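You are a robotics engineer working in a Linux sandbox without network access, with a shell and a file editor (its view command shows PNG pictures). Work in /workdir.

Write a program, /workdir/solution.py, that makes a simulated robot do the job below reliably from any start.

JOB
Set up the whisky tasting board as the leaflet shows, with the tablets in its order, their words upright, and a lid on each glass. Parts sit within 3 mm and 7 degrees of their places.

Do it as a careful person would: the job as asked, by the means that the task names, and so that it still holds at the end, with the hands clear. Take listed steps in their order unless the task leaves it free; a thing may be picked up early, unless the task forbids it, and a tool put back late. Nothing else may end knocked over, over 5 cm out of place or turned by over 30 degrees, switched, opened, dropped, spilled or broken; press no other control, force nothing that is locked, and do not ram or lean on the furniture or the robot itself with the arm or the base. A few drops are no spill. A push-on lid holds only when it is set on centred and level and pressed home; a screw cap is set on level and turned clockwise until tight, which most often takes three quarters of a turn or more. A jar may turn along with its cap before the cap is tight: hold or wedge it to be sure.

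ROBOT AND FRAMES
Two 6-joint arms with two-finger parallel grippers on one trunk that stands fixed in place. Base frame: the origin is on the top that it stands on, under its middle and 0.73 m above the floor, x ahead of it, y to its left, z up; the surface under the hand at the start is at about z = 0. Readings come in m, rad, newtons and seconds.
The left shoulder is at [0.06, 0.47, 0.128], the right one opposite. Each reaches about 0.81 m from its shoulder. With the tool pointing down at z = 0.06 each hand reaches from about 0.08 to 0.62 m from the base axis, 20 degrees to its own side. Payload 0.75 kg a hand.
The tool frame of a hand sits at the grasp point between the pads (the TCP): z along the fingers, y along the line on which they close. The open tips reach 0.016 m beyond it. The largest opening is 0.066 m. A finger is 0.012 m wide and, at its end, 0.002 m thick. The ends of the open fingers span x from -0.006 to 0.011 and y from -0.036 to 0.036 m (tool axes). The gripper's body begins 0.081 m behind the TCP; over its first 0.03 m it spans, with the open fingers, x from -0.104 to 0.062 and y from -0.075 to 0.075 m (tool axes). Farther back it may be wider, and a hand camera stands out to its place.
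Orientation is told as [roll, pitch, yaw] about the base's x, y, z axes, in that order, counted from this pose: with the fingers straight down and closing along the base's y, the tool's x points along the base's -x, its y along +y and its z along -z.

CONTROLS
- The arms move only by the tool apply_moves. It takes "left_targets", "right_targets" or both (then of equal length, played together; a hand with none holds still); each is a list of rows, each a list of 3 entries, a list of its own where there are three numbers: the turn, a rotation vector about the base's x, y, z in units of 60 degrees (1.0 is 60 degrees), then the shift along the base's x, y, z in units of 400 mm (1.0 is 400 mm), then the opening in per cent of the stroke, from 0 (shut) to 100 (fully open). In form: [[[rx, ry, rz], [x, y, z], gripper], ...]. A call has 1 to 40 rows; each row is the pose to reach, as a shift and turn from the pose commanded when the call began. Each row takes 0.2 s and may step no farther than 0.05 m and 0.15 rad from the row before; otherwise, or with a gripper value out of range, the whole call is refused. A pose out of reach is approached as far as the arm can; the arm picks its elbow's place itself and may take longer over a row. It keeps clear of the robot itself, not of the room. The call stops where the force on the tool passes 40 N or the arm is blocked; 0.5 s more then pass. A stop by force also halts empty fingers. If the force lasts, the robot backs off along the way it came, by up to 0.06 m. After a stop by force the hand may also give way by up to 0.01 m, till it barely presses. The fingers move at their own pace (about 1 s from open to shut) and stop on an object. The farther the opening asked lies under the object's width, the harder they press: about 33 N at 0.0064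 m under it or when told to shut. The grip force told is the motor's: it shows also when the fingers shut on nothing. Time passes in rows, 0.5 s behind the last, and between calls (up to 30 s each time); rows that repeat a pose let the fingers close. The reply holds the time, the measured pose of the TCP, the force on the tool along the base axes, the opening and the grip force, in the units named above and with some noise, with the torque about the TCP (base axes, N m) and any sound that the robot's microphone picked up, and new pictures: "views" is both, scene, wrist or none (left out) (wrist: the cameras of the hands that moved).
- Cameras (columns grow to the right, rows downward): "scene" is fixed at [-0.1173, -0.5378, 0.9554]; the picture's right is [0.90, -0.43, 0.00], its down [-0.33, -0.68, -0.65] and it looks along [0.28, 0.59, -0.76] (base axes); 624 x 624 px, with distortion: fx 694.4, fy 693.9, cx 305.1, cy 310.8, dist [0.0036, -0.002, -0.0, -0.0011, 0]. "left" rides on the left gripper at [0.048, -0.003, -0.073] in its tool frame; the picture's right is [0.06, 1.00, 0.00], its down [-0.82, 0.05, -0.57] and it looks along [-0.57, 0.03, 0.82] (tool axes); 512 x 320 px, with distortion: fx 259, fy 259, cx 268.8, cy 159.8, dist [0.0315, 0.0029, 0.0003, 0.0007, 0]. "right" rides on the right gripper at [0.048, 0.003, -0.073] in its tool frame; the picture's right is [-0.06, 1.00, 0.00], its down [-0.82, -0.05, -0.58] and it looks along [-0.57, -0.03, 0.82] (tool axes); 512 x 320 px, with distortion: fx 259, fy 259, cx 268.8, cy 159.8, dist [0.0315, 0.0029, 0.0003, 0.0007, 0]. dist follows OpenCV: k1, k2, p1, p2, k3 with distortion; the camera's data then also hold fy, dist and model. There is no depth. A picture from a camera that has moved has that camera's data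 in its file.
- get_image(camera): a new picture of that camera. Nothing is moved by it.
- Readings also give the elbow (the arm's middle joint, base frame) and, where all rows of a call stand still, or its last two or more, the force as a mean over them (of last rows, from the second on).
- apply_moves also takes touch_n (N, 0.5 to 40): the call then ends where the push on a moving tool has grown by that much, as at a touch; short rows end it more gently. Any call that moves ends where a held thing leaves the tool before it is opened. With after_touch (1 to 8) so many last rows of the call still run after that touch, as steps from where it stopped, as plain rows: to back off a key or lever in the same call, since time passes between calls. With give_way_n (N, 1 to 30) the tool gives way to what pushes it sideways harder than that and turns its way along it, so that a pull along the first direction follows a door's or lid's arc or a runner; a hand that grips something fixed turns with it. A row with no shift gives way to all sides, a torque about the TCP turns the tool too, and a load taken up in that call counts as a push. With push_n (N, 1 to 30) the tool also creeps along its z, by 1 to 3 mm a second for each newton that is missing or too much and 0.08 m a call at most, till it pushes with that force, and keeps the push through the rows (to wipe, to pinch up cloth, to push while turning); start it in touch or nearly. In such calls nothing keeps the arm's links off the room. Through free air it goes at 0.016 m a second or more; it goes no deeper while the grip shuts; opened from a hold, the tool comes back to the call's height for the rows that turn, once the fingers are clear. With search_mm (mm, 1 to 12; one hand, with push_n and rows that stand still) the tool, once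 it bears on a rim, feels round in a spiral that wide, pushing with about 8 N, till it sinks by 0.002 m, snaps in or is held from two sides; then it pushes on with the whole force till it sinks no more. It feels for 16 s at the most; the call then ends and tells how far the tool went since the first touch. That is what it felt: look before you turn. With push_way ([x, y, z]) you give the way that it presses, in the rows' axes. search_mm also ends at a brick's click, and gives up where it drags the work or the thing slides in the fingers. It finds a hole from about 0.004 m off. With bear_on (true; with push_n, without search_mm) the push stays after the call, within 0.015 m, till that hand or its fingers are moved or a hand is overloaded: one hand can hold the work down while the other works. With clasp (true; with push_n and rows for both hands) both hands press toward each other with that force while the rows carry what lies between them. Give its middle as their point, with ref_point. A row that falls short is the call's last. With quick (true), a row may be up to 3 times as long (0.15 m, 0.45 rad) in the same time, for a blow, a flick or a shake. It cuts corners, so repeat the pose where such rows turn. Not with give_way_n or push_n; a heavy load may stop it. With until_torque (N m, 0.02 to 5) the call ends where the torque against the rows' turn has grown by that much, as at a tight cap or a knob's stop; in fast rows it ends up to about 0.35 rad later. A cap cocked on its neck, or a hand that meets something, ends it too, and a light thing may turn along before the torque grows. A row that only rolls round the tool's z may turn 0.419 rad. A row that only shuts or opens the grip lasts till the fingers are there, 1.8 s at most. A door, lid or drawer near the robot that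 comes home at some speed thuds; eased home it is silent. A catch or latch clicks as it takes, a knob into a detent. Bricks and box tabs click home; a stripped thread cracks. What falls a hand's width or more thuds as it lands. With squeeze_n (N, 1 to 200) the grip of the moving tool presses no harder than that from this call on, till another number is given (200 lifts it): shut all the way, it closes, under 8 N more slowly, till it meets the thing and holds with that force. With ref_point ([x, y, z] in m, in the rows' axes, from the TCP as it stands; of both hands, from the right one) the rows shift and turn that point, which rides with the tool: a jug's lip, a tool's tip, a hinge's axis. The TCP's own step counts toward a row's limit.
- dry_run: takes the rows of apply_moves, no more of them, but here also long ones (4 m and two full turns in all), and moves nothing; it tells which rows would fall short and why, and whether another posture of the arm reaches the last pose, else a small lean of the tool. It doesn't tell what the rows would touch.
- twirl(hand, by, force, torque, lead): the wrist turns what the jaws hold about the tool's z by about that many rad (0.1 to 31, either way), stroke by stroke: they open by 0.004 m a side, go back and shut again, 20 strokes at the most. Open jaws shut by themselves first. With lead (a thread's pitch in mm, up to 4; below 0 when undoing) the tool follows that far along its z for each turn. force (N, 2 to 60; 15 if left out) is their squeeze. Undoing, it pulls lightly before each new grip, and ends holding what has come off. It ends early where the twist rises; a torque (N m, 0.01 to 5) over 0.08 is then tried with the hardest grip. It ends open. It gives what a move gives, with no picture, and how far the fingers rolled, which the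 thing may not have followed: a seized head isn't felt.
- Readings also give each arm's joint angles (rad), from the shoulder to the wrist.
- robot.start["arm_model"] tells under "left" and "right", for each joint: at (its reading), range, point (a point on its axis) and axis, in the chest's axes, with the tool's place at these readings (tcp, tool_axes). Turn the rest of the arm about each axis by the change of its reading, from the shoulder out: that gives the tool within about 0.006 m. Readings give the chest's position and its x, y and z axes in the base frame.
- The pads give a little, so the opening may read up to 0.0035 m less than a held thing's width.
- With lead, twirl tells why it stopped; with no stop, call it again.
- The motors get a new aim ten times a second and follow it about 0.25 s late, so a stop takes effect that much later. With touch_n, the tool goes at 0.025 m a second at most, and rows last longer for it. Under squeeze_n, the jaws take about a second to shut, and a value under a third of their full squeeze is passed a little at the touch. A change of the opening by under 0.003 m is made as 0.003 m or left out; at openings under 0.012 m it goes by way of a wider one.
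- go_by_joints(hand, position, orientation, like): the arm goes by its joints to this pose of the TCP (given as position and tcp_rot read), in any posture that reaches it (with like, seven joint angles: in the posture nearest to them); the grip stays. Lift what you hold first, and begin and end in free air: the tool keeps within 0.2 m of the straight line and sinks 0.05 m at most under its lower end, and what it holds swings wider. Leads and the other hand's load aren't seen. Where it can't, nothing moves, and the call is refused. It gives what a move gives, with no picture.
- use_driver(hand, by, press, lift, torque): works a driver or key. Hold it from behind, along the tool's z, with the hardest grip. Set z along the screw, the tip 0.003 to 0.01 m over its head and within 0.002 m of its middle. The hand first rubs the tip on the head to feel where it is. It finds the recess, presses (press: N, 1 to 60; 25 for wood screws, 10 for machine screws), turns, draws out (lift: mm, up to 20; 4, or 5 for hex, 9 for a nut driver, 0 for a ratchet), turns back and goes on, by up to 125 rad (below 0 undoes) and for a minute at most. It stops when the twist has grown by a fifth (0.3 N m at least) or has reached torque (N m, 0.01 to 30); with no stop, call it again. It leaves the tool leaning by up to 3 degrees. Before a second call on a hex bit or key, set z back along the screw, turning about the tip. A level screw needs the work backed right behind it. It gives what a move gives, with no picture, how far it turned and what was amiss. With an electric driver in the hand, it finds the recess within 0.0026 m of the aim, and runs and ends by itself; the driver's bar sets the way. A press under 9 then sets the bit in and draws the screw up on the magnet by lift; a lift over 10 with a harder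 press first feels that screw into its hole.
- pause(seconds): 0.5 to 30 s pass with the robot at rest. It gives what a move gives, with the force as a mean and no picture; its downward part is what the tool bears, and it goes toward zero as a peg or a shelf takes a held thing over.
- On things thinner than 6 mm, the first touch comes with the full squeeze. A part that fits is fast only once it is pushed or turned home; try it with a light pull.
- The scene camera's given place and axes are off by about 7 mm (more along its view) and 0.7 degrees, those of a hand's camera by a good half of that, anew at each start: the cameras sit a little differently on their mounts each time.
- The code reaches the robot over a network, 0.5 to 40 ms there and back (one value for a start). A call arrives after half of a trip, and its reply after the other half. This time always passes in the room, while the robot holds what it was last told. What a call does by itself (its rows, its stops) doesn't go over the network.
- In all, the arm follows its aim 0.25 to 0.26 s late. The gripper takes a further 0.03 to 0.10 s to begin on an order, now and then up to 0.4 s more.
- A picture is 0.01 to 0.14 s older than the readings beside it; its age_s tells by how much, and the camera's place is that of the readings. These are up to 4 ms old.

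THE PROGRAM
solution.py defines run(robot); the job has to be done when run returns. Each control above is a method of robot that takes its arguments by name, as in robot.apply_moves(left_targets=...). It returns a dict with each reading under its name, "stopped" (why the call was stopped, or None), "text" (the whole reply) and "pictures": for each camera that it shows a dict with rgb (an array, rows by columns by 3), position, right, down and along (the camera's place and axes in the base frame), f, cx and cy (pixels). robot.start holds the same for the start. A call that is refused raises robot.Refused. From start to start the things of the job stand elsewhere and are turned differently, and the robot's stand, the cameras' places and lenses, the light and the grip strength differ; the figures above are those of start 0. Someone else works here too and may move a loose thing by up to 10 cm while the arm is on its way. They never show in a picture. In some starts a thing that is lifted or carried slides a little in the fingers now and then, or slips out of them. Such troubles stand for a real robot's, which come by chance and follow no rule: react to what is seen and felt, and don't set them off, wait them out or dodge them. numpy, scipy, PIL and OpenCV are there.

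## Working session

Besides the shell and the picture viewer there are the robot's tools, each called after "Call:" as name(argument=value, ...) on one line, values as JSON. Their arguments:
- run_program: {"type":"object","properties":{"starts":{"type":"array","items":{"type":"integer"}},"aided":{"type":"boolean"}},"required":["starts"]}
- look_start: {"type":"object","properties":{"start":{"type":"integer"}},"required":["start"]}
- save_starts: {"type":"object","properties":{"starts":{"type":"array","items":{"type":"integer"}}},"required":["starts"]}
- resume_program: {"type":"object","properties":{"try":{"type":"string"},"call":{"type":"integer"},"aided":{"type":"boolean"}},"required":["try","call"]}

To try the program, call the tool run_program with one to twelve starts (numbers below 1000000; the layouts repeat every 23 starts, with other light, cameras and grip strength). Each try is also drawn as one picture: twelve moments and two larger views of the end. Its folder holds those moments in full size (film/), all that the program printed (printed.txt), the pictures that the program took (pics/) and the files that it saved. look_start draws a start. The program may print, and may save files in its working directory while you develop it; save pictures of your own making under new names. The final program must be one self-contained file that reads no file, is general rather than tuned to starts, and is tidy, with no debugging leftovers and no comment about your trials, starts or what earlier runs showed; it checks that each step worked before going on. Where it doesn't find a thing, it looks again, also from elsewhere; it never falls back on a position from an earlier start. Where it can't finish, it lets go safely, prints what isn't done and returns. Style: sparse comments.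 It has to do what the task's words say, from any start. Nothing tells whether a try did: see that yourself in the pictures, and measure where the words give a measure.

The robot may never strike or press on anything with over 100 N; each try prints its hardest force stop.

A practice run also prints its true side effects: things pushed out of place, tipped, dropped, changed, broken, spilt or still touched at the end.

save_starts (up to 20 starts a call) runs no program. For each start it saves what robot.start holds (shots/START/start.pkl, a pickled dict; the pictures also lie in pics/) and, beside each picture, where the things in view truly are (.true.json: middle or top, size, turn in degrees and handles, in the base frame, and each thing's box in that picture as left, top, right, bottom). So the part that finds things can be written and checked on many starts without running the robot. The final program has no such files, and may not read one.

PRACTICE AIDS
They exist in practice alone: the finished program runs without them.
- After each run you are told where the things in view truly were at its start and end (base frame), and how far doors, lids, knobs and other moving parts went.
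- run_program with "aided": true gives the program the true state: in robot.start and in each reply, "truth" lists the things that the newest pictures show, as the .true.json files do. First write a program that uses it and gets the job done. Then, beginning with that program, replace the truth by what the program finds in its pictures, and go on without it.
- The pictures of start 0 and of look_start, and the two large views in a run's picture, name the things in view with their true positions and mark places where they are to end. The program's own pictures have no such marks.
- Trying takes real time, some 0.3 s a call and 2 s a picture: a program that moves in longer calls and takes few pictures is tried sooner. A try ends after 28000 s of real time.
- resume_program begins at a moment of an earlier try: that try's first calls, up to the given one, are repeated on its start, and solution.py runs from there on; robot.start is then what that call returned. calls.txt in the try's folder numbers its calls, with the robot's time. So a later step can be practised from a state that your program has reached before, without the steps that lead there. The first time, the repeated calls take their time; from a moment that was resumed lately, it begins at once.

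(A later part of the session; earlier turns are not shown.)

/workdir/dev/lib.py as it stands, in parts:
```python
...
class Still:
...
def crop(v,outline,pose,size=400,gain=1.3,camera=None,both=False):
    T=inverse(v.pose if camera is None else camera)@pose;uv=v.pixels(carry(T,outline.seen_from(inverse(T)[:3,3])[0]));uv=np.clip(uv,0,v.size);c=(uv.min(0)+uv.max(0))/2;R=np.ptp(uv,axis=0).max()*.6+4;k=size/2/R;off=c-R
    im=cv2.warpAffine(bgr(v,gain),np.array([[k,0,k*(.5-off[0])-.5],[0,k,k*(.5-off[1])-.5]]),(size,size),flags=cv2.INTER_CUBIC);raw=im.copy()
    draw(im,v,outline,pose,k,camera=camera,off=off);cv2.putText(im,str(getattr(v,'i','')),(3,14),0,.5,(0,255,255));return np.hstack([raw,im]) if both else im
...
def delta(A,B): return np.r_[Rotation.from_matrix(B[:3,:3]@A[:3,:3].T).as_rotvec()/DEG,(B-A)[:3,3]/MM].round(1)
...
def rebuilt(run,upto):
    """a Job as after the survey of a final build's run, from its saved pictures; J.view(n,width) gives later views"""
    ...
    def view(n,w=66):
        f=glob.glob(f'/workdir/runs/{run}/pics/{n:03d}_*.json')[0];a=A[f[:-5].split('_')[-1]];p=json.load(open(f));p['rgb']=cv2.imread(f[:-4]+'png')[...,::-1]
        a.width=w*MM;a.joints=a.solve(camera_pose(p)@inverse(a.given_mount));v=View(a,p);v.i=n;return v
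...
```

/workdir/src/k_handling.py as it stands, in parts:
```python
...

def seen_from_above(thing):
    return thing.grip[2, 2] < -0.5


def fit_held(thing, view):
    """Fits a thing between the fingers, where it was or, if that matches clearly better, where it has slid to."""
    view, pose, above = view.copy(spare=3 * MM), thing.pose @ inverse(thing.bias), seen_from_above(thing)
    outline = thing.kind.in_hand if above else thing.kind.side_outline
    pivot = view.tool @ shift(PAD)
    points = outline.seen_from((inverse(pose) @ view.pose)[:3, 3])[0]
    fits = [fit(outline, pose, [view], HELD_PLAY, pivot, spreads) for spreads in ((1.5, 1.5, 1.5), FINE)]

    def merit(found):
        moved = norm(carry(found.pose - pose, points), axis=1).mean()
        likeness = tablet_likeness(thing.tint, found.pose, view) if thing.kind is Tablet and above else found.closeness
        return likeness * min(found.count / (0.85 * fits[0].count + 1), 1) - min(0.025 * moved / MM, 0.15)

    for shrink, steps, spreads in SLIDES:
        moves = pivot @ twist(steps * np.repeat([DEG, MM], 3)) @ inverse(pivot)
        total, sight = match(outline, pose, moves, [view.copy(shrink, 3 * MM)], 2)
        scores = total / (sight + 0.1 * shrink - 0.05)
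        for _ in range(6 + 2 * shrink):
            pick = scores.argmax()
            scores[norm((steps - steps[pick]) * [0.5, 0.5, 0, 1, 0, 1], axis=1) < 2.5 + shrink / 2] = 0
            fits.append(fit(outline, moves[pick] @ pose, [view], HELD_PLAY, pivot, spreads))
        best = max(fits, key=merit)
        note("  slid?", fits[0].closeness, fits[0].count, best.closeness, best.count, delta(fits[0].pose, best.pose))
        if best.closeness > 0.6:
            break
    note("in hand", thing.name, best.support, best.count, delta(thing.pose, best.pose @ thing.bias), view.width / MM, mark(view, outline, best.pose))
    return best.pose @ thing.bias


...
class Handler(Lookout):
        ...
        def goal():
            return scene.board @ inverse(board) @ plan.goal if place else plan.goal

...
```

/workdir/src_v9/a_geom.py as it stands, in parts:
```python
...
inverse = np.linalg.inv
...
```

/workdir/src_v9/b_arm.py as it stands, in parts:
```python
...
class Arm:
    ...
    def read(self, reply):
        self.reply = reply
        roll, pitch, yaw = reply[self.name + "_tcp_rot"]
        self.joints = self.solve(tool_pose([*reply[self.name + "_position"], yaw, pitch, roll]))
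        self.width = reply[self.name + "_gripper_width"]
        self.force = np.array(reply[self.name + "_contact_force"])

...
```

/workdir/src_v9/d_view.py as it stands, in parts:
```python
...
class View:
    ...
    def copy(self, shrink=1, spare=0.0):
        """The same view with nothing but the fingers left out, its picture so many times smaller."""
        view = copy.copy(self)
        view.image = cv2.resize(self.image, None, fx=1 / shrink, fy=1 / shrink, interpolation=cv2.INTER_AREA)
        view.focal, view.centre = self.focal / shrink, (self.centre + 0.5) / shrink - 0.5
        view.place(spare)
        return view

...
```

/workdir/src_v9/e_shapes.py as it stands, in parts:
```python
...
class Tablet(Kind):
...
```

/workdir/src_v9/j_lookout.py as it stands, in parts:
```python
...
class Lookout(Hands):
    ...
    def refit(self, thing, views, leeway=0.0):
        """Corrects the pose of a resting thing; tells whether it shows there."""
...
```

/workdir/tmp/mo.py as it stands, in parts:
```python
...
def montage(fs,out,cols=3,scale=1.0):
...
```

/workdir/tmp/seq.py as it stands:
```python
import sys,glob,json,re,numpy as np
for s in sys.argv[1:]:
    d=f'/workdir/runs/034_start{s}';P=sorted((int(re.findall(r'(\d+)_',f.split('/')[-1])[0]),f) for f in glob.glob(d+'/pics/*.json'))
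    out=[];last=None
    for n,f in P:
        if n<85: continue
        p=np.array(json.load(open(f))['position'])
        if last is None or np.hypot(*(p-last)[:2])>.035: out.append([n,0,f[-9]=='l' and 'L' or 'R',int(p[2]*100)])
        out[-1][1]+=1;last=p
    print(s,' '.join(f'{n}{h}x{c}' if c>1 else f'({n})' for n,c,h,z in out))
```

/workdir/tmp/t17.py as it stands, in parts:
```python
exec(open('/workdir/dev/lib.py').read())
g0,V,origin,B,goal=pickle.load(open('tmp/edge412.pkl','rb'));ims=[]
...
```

View /workdir/tmp/a.png

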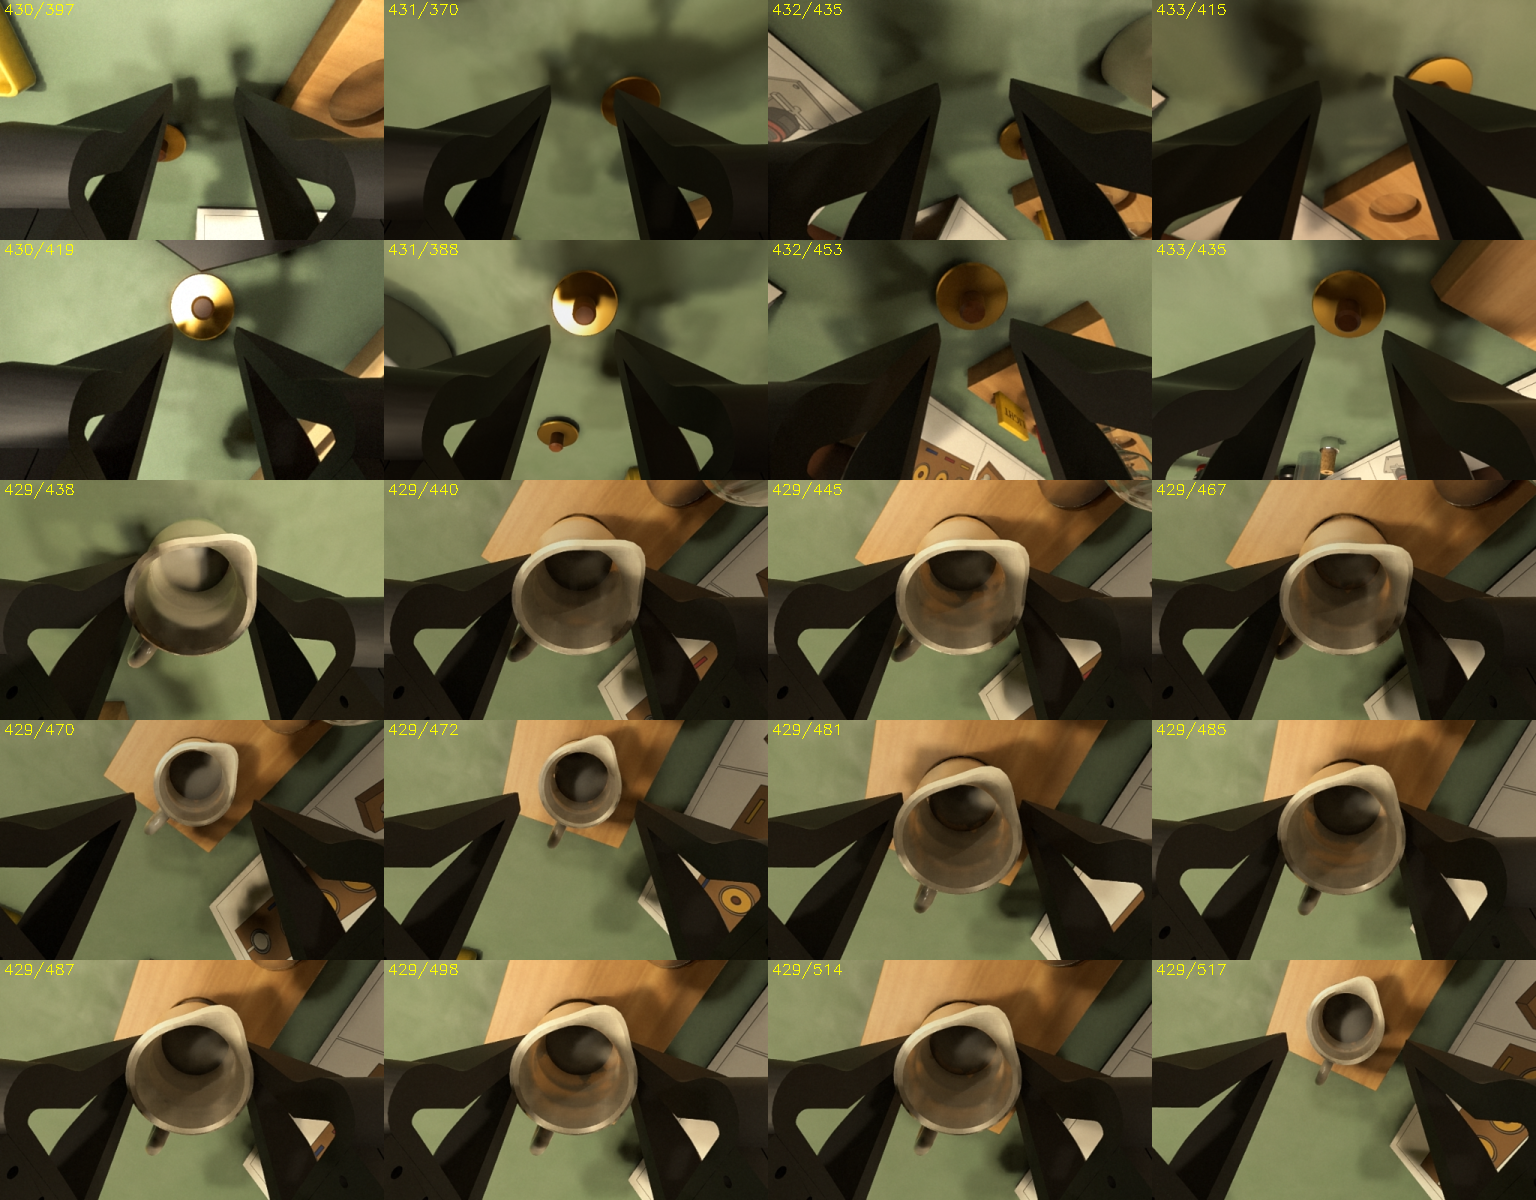

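View /workdir/tmp/b.png

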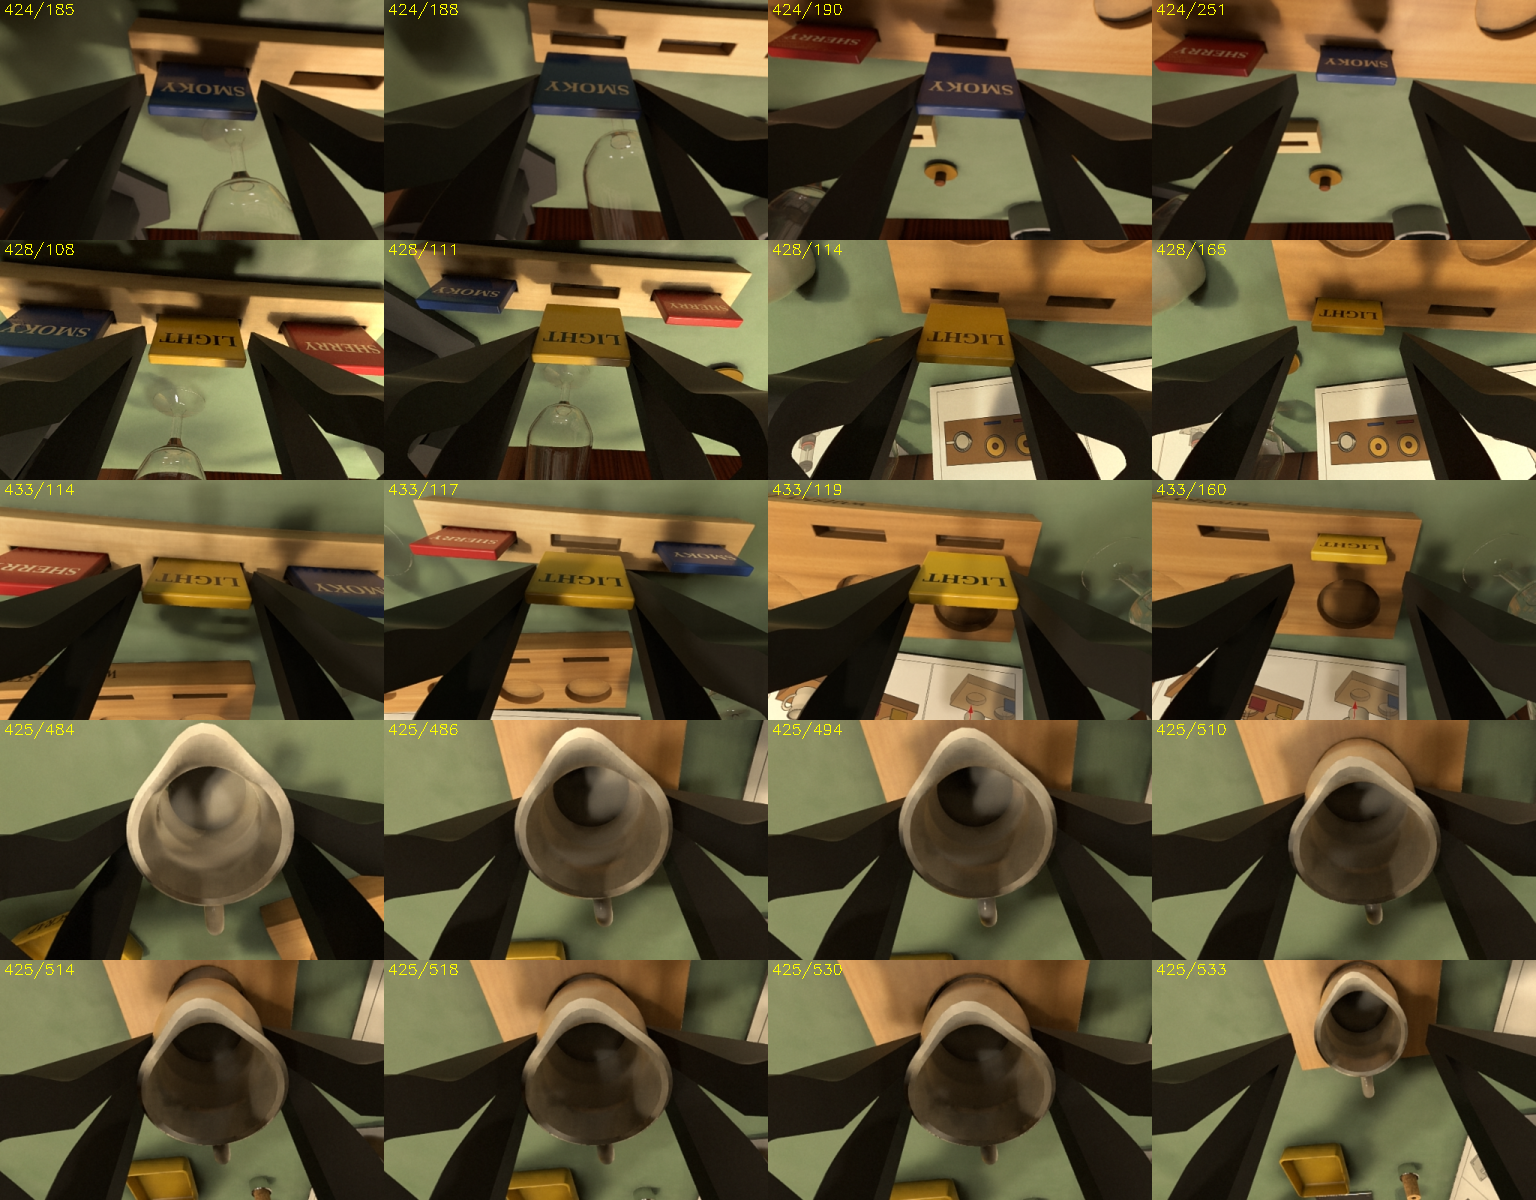

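```bash
cd /workdir && for r in 032 033; do sed "s/034_/${r}_/" tmp/seq.py > tmp/seq2.py; python3 tmp/seq2.py $(ls -d runs/${r}_* | sed 's/.*start//') | sed 's/([0-9]*) //g' | cut -c1-62; done
cat > tmp/t25.py <<'E'
exec(open('/workdir/dev/lib.py').read())
new=tablet_likeness;ims=[]
s=open('src_v7/k_handling.py').read();ns=dict(globals());ns['note']=lambda*a:0;exec(s[s.index('def fit_held'):s.index('def seen_from_above')],ns);old=ns['fit_held']
for st,upto,tint,first in ((424,100,'blue',177),(428,98,'yellow',102),(433,98,'yellow',102)):
    J=rebuilt(f'034_start{st}',upto);note=lambda*a:0;t=[t for t in J.scene.things if t.tint==tint][0];goal=J.scene.goal([p for p in J.scene.places if p.tint==tint][0])
    N=[n for n in sorted(int(f.split('/')[-1].split('_')[0]) for f in glob.glob(f'runs/034_start{st}/pics/*.png')) if n>=first][:7]
    J.refit(t,[J.view(N[0],54)]);v=J.view(N[1],54);J.refit(t,[v],.14);g0=go=t.grip=inverse(v.tool)@t.pose;t.bias=np.eye(4)
    for n in N[2:]:
        v=J.view(n,43.1);t.pose=v.tool@t.grip;P=fit_held(t,v);t.grip=inverse(v.tool)@P;O=old(Tablet.in_hand,v.tool@go,v).pose;go=inverse(v.tool)@O
        print(st,n,'new-grip',delta(v.tool@g0,P),'new-old',delta(O,P))
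        if n in N[4::2]: ims.append(crop(v.copy(spare=.003),Tablet.in_hand,P,400,1.6))
montage(ims,'tmp/a.png',3)
E
python3 tmp/t25.py
```

```text
400 87Rx2 91Rx2 206Lx3 217Lx3 244Lx3 257Lx3 281Lx3 293Lx3 316L
401 103Lx3 114Lx3 136Lx3 147Lx3 171Lx3 181Lx3 211Lx3 222Lx4 25
402 103Lx3 114Lx3 138Lx3 149Lx3 181Lx3 191Lx5 248Lx3 259Lx4 28
403 100Lx3 117Lx3 143Lx3 154Lx3 180Lx3 191Lx3 216Lx3 227Lx4 26
404 101Lx3 117Lx3 141Lx3 152Lx3 181Lx3 193Lx3 224Lx3 234Lx4 26
405 100Lx3 112Lx3 138Lx3 150Lx10 243Lx11 319Lx20 580Rx3 615Lx3
406 102Lx3 113Lx3 140Lx3 150Lx3 174Lx3 187Lx3 211Lx3 222Lx4 24
407 104Lx3 115Lx3 141Lx3 151Lx5 195Lx3 206Lx3 232Lx3 247Lx4 27
408 101Lx3 112Lx3 136Lx3 150Lx3 180Lx3 191Lx3 221Lx3 232Lx4 26
409 90Rx2 101Lx3 114Lx3 144Lx3 155Lx3 182Lx3 198Lx4 216Lx3 229
410 91Rx2 103Lx3 116Lx3 140Lx3 151Lx3 182Lx3 199Lx3 226Lx3 237
411 101Lx3 114Lx3 142Lx3 157Lx3 181Lx3 195Lx3 224Lx6 269Lx3 28
412 102Lx3 114Lx3 139Lx3 151Lx3 175Lx3 187Lx12 333Lx3 348Lx3 3
413 87Rx2 101Lx3 113Lx3 143Lx3 156Lx3 182Lx3 194Lx3 220Lx3 233
414 103Lx3 114Lx3 141Lx3 152Lx3 179Lx3 189Lx3 219Lx3 233Lx4 25
415 86Rx2 102Lx3 113Lx3 143Lx3 154Lx3 179Lx3 192Lx3 221Lx3 236
416 85Rx2 103Lx3 115Lx3 148Lx3 159Lx3 192Lx3 206Lx3 231Lx3 242
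417 104Lx3 115Lx3 140Lx3 151Lx3 174Lx3 185Lx3 211Lx3 222Lx4 25
418 102Lx3 113Lx3 137Lx3 148Lx3 180Lx3 190Lx3 282Lx3 293Lx4 32
419 105Lx3 122Lx3 151Lx3 162Lx3 195Lx3 207Lx3 238Lx3 248Lx4 27
420 88Rx2 92Rx2 104Lx3 118Lx3 143Lx3 154Lx3 180Lx3 191Lx3 214L
421 102Lx3 114Lx3 139Lx3 153Lx3 177Lx3 188Lx3 215Lx3 226Lx4 26
422 101Lx3 112Lx3 137Lx3 148Lx3 174Lx3 186Lx3 215Lx3 226Lx4 25
423 85Rx2 90Rx2 100Lx3 116Lx4 143Rx2 149Rx3 173Lx3 184Lx3 210L
424 188 new-grip [ 0.1 -0.7  0.3  0.6  0.1 -0.5] new-old [ 0.   0.1 -0.   0.   0.   0.1]
424 190 new-grip [ 0.3 -0.7  0.4  0.6  0.1 -0.5] new-old [-0.   0.1 -0.   0.  -0.   0. ]
424 196 new-grip [ 0.6 -1.2  0.3  0.8  0.2 -0.7] new-old [ 0.1  0.  -0.   0.   0.   0. ]
424 212 new-grip [ 0.4 -0.7  0.4  0.6  0.1 -0.6] new-old [-0.1 -0.   0.  -0.  -0.  -0. ]
424 227 new-grip [ 0.6 -1.1  0.3  0.8  0.2 -0.6] new-old [-0.1  0.   0.1 -0.  -0.   0. ]
428 111 new-grip [ 0.3 -0.2  0.1  0.8  0.2  0.1] new-old [ 0.  0. -0.  0.  0.  0.]
428 114 new-grip [-0.2 -0.2  0.4 -1.   0.   0.2] new-old [ 0.  0.  0.  0. -0. -0.]
428 118 new-grip [-0.3 -0.2  0.3 -1.  -0.   0.2] new-old [ 0.  0. -0.  0. -0. -0.]
428 130 new-grip [ 0.2  0.7  0.6 -1.5  0.2  0.3] new-old [-0.  0. -0. -0.  0.  0.]
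428 140 new-grip [-0.2  0.8  0.1 -1.6  0.1  0.3] new-old [-0. -0. -0. -0.  0.  0.]
433 117 new-grip [ 0.5  0.1  0.3  0.3 -0.3 -0.4] new-old [ 0.  -0.   0.  -0.   0.   0.1]
433 119 new-grip [ 0.8  0.2  0.5  0.5 -0.1 -0.6] new-old [ 0. -0. -0. -0. -0.  0.]
433 124 new-grip [ 0.6  0.2  0.3  0.3 -0.2 -0.5] new-old [ 0.1 -0.1  0.1 -0.1 -0.   0.2]
433 139 new-grip [ 0.2 -0.1 -0.1  0.2 -0.4 -0.1] new-old [ 0.1  0.   0.1  0.   0.  -0. ]
433 143 new-grip [ 0.4  0.   0.1  0.2 -0.3 -0.2] new-old [ 0.1  0.   0.   0.   0.  -0. ]
```

View /workdir/tmp/a.png

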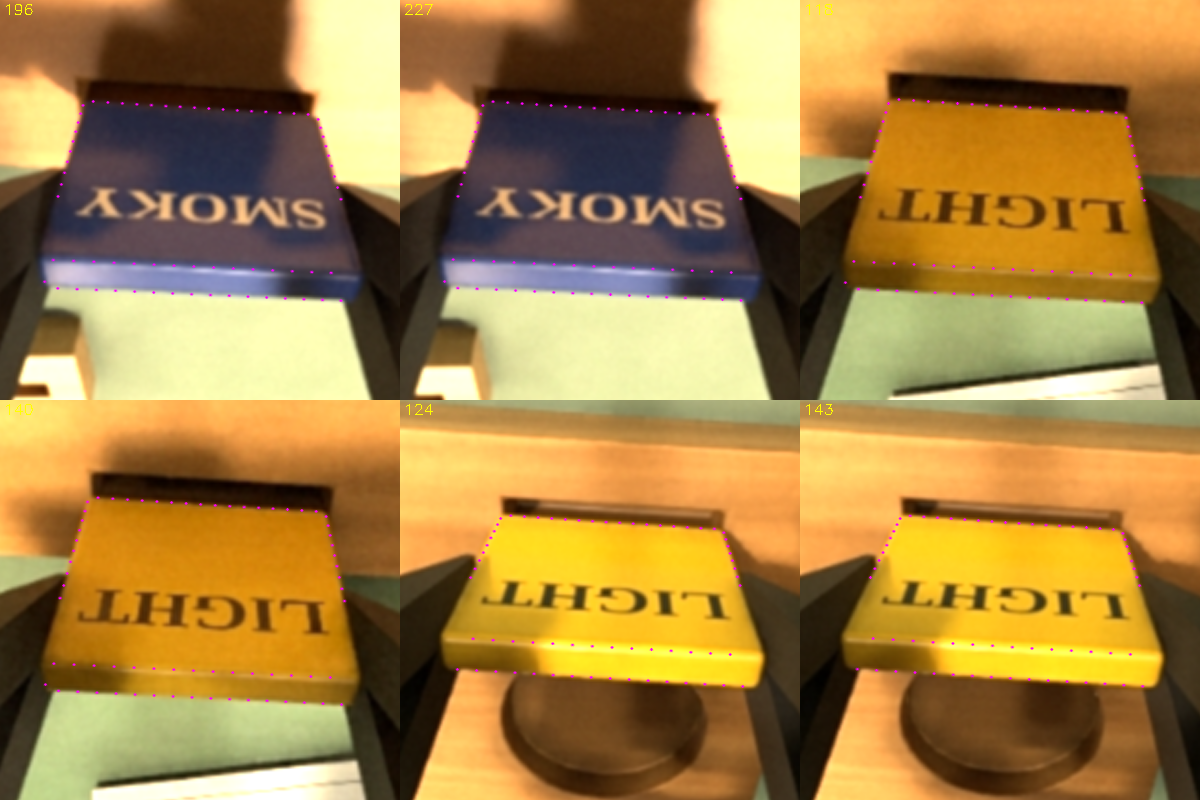

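```bash
cd /workdir && md5sum solution.py runs/034_start435/solution.py && sed -n 1,24p solution.py && grep -n "#" solution.py | grep -v "# ------" | cut -c1-170; grep -nE "open\(|pickle|imread|imwrite|truth|note\(|print\(|sleep" solution.py | cut -c1-150
```

```text
ca3febc17875be93204d7557cb4ec9ef  solution.py
ca3febc17875be93204d7557cb4ec9ef  runs/034_start435/solution.py
"""Sets up the whisky tasting board: tablets, glasses, lids and jug, in the leaflet's order."""
import copy
from collections import Counter, namedtuple
from contextlib import contextmanager, suppress
from itertools import permutations

import cv2
import numpy as np
from scipy.interpolate import BSpline, make_interp_spline
from scipy.optimize import least_squares
from scipy.spatial.transform import Rotation

MM = 1e-3
DEG = np.pi / 180
X, Y, Z = np.eye(3)
TOOL_DOWN = np.diag([-1.0, 1.0, -1.0])


class Trouble(Exception):
    """A step did not work out."""


# ---------------------------------------------------------------- geometry

360:# The robot, going by its readings, keeps these balls of the hand off the axis of the arm's foot.
793:# A thing is held at the height waist, where it is width wide, by the spot pad of fingers that close along one of closings.
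917:# Joint offsets, camera mount and seat of an arm: how far each may be off.
1732:# Searches for a thing that has slid: how much the picture is shrunk, the turns and shifts tried, and the fit's spreads.
1884:            # The fingertips get a hold on a flat thing only right down on what it lies on.
1960:            # A thing that bears on one side of a rim swings toward that side.
2078:            # Only a lid has play enough to sit too far off.
2142:                print("Looking again, since %s." % trouble)
2154:        print("Stopped: %s. Not done: %s." % (trouble, undone or ("the last check" if job.scene.places else "the whole board")))
```

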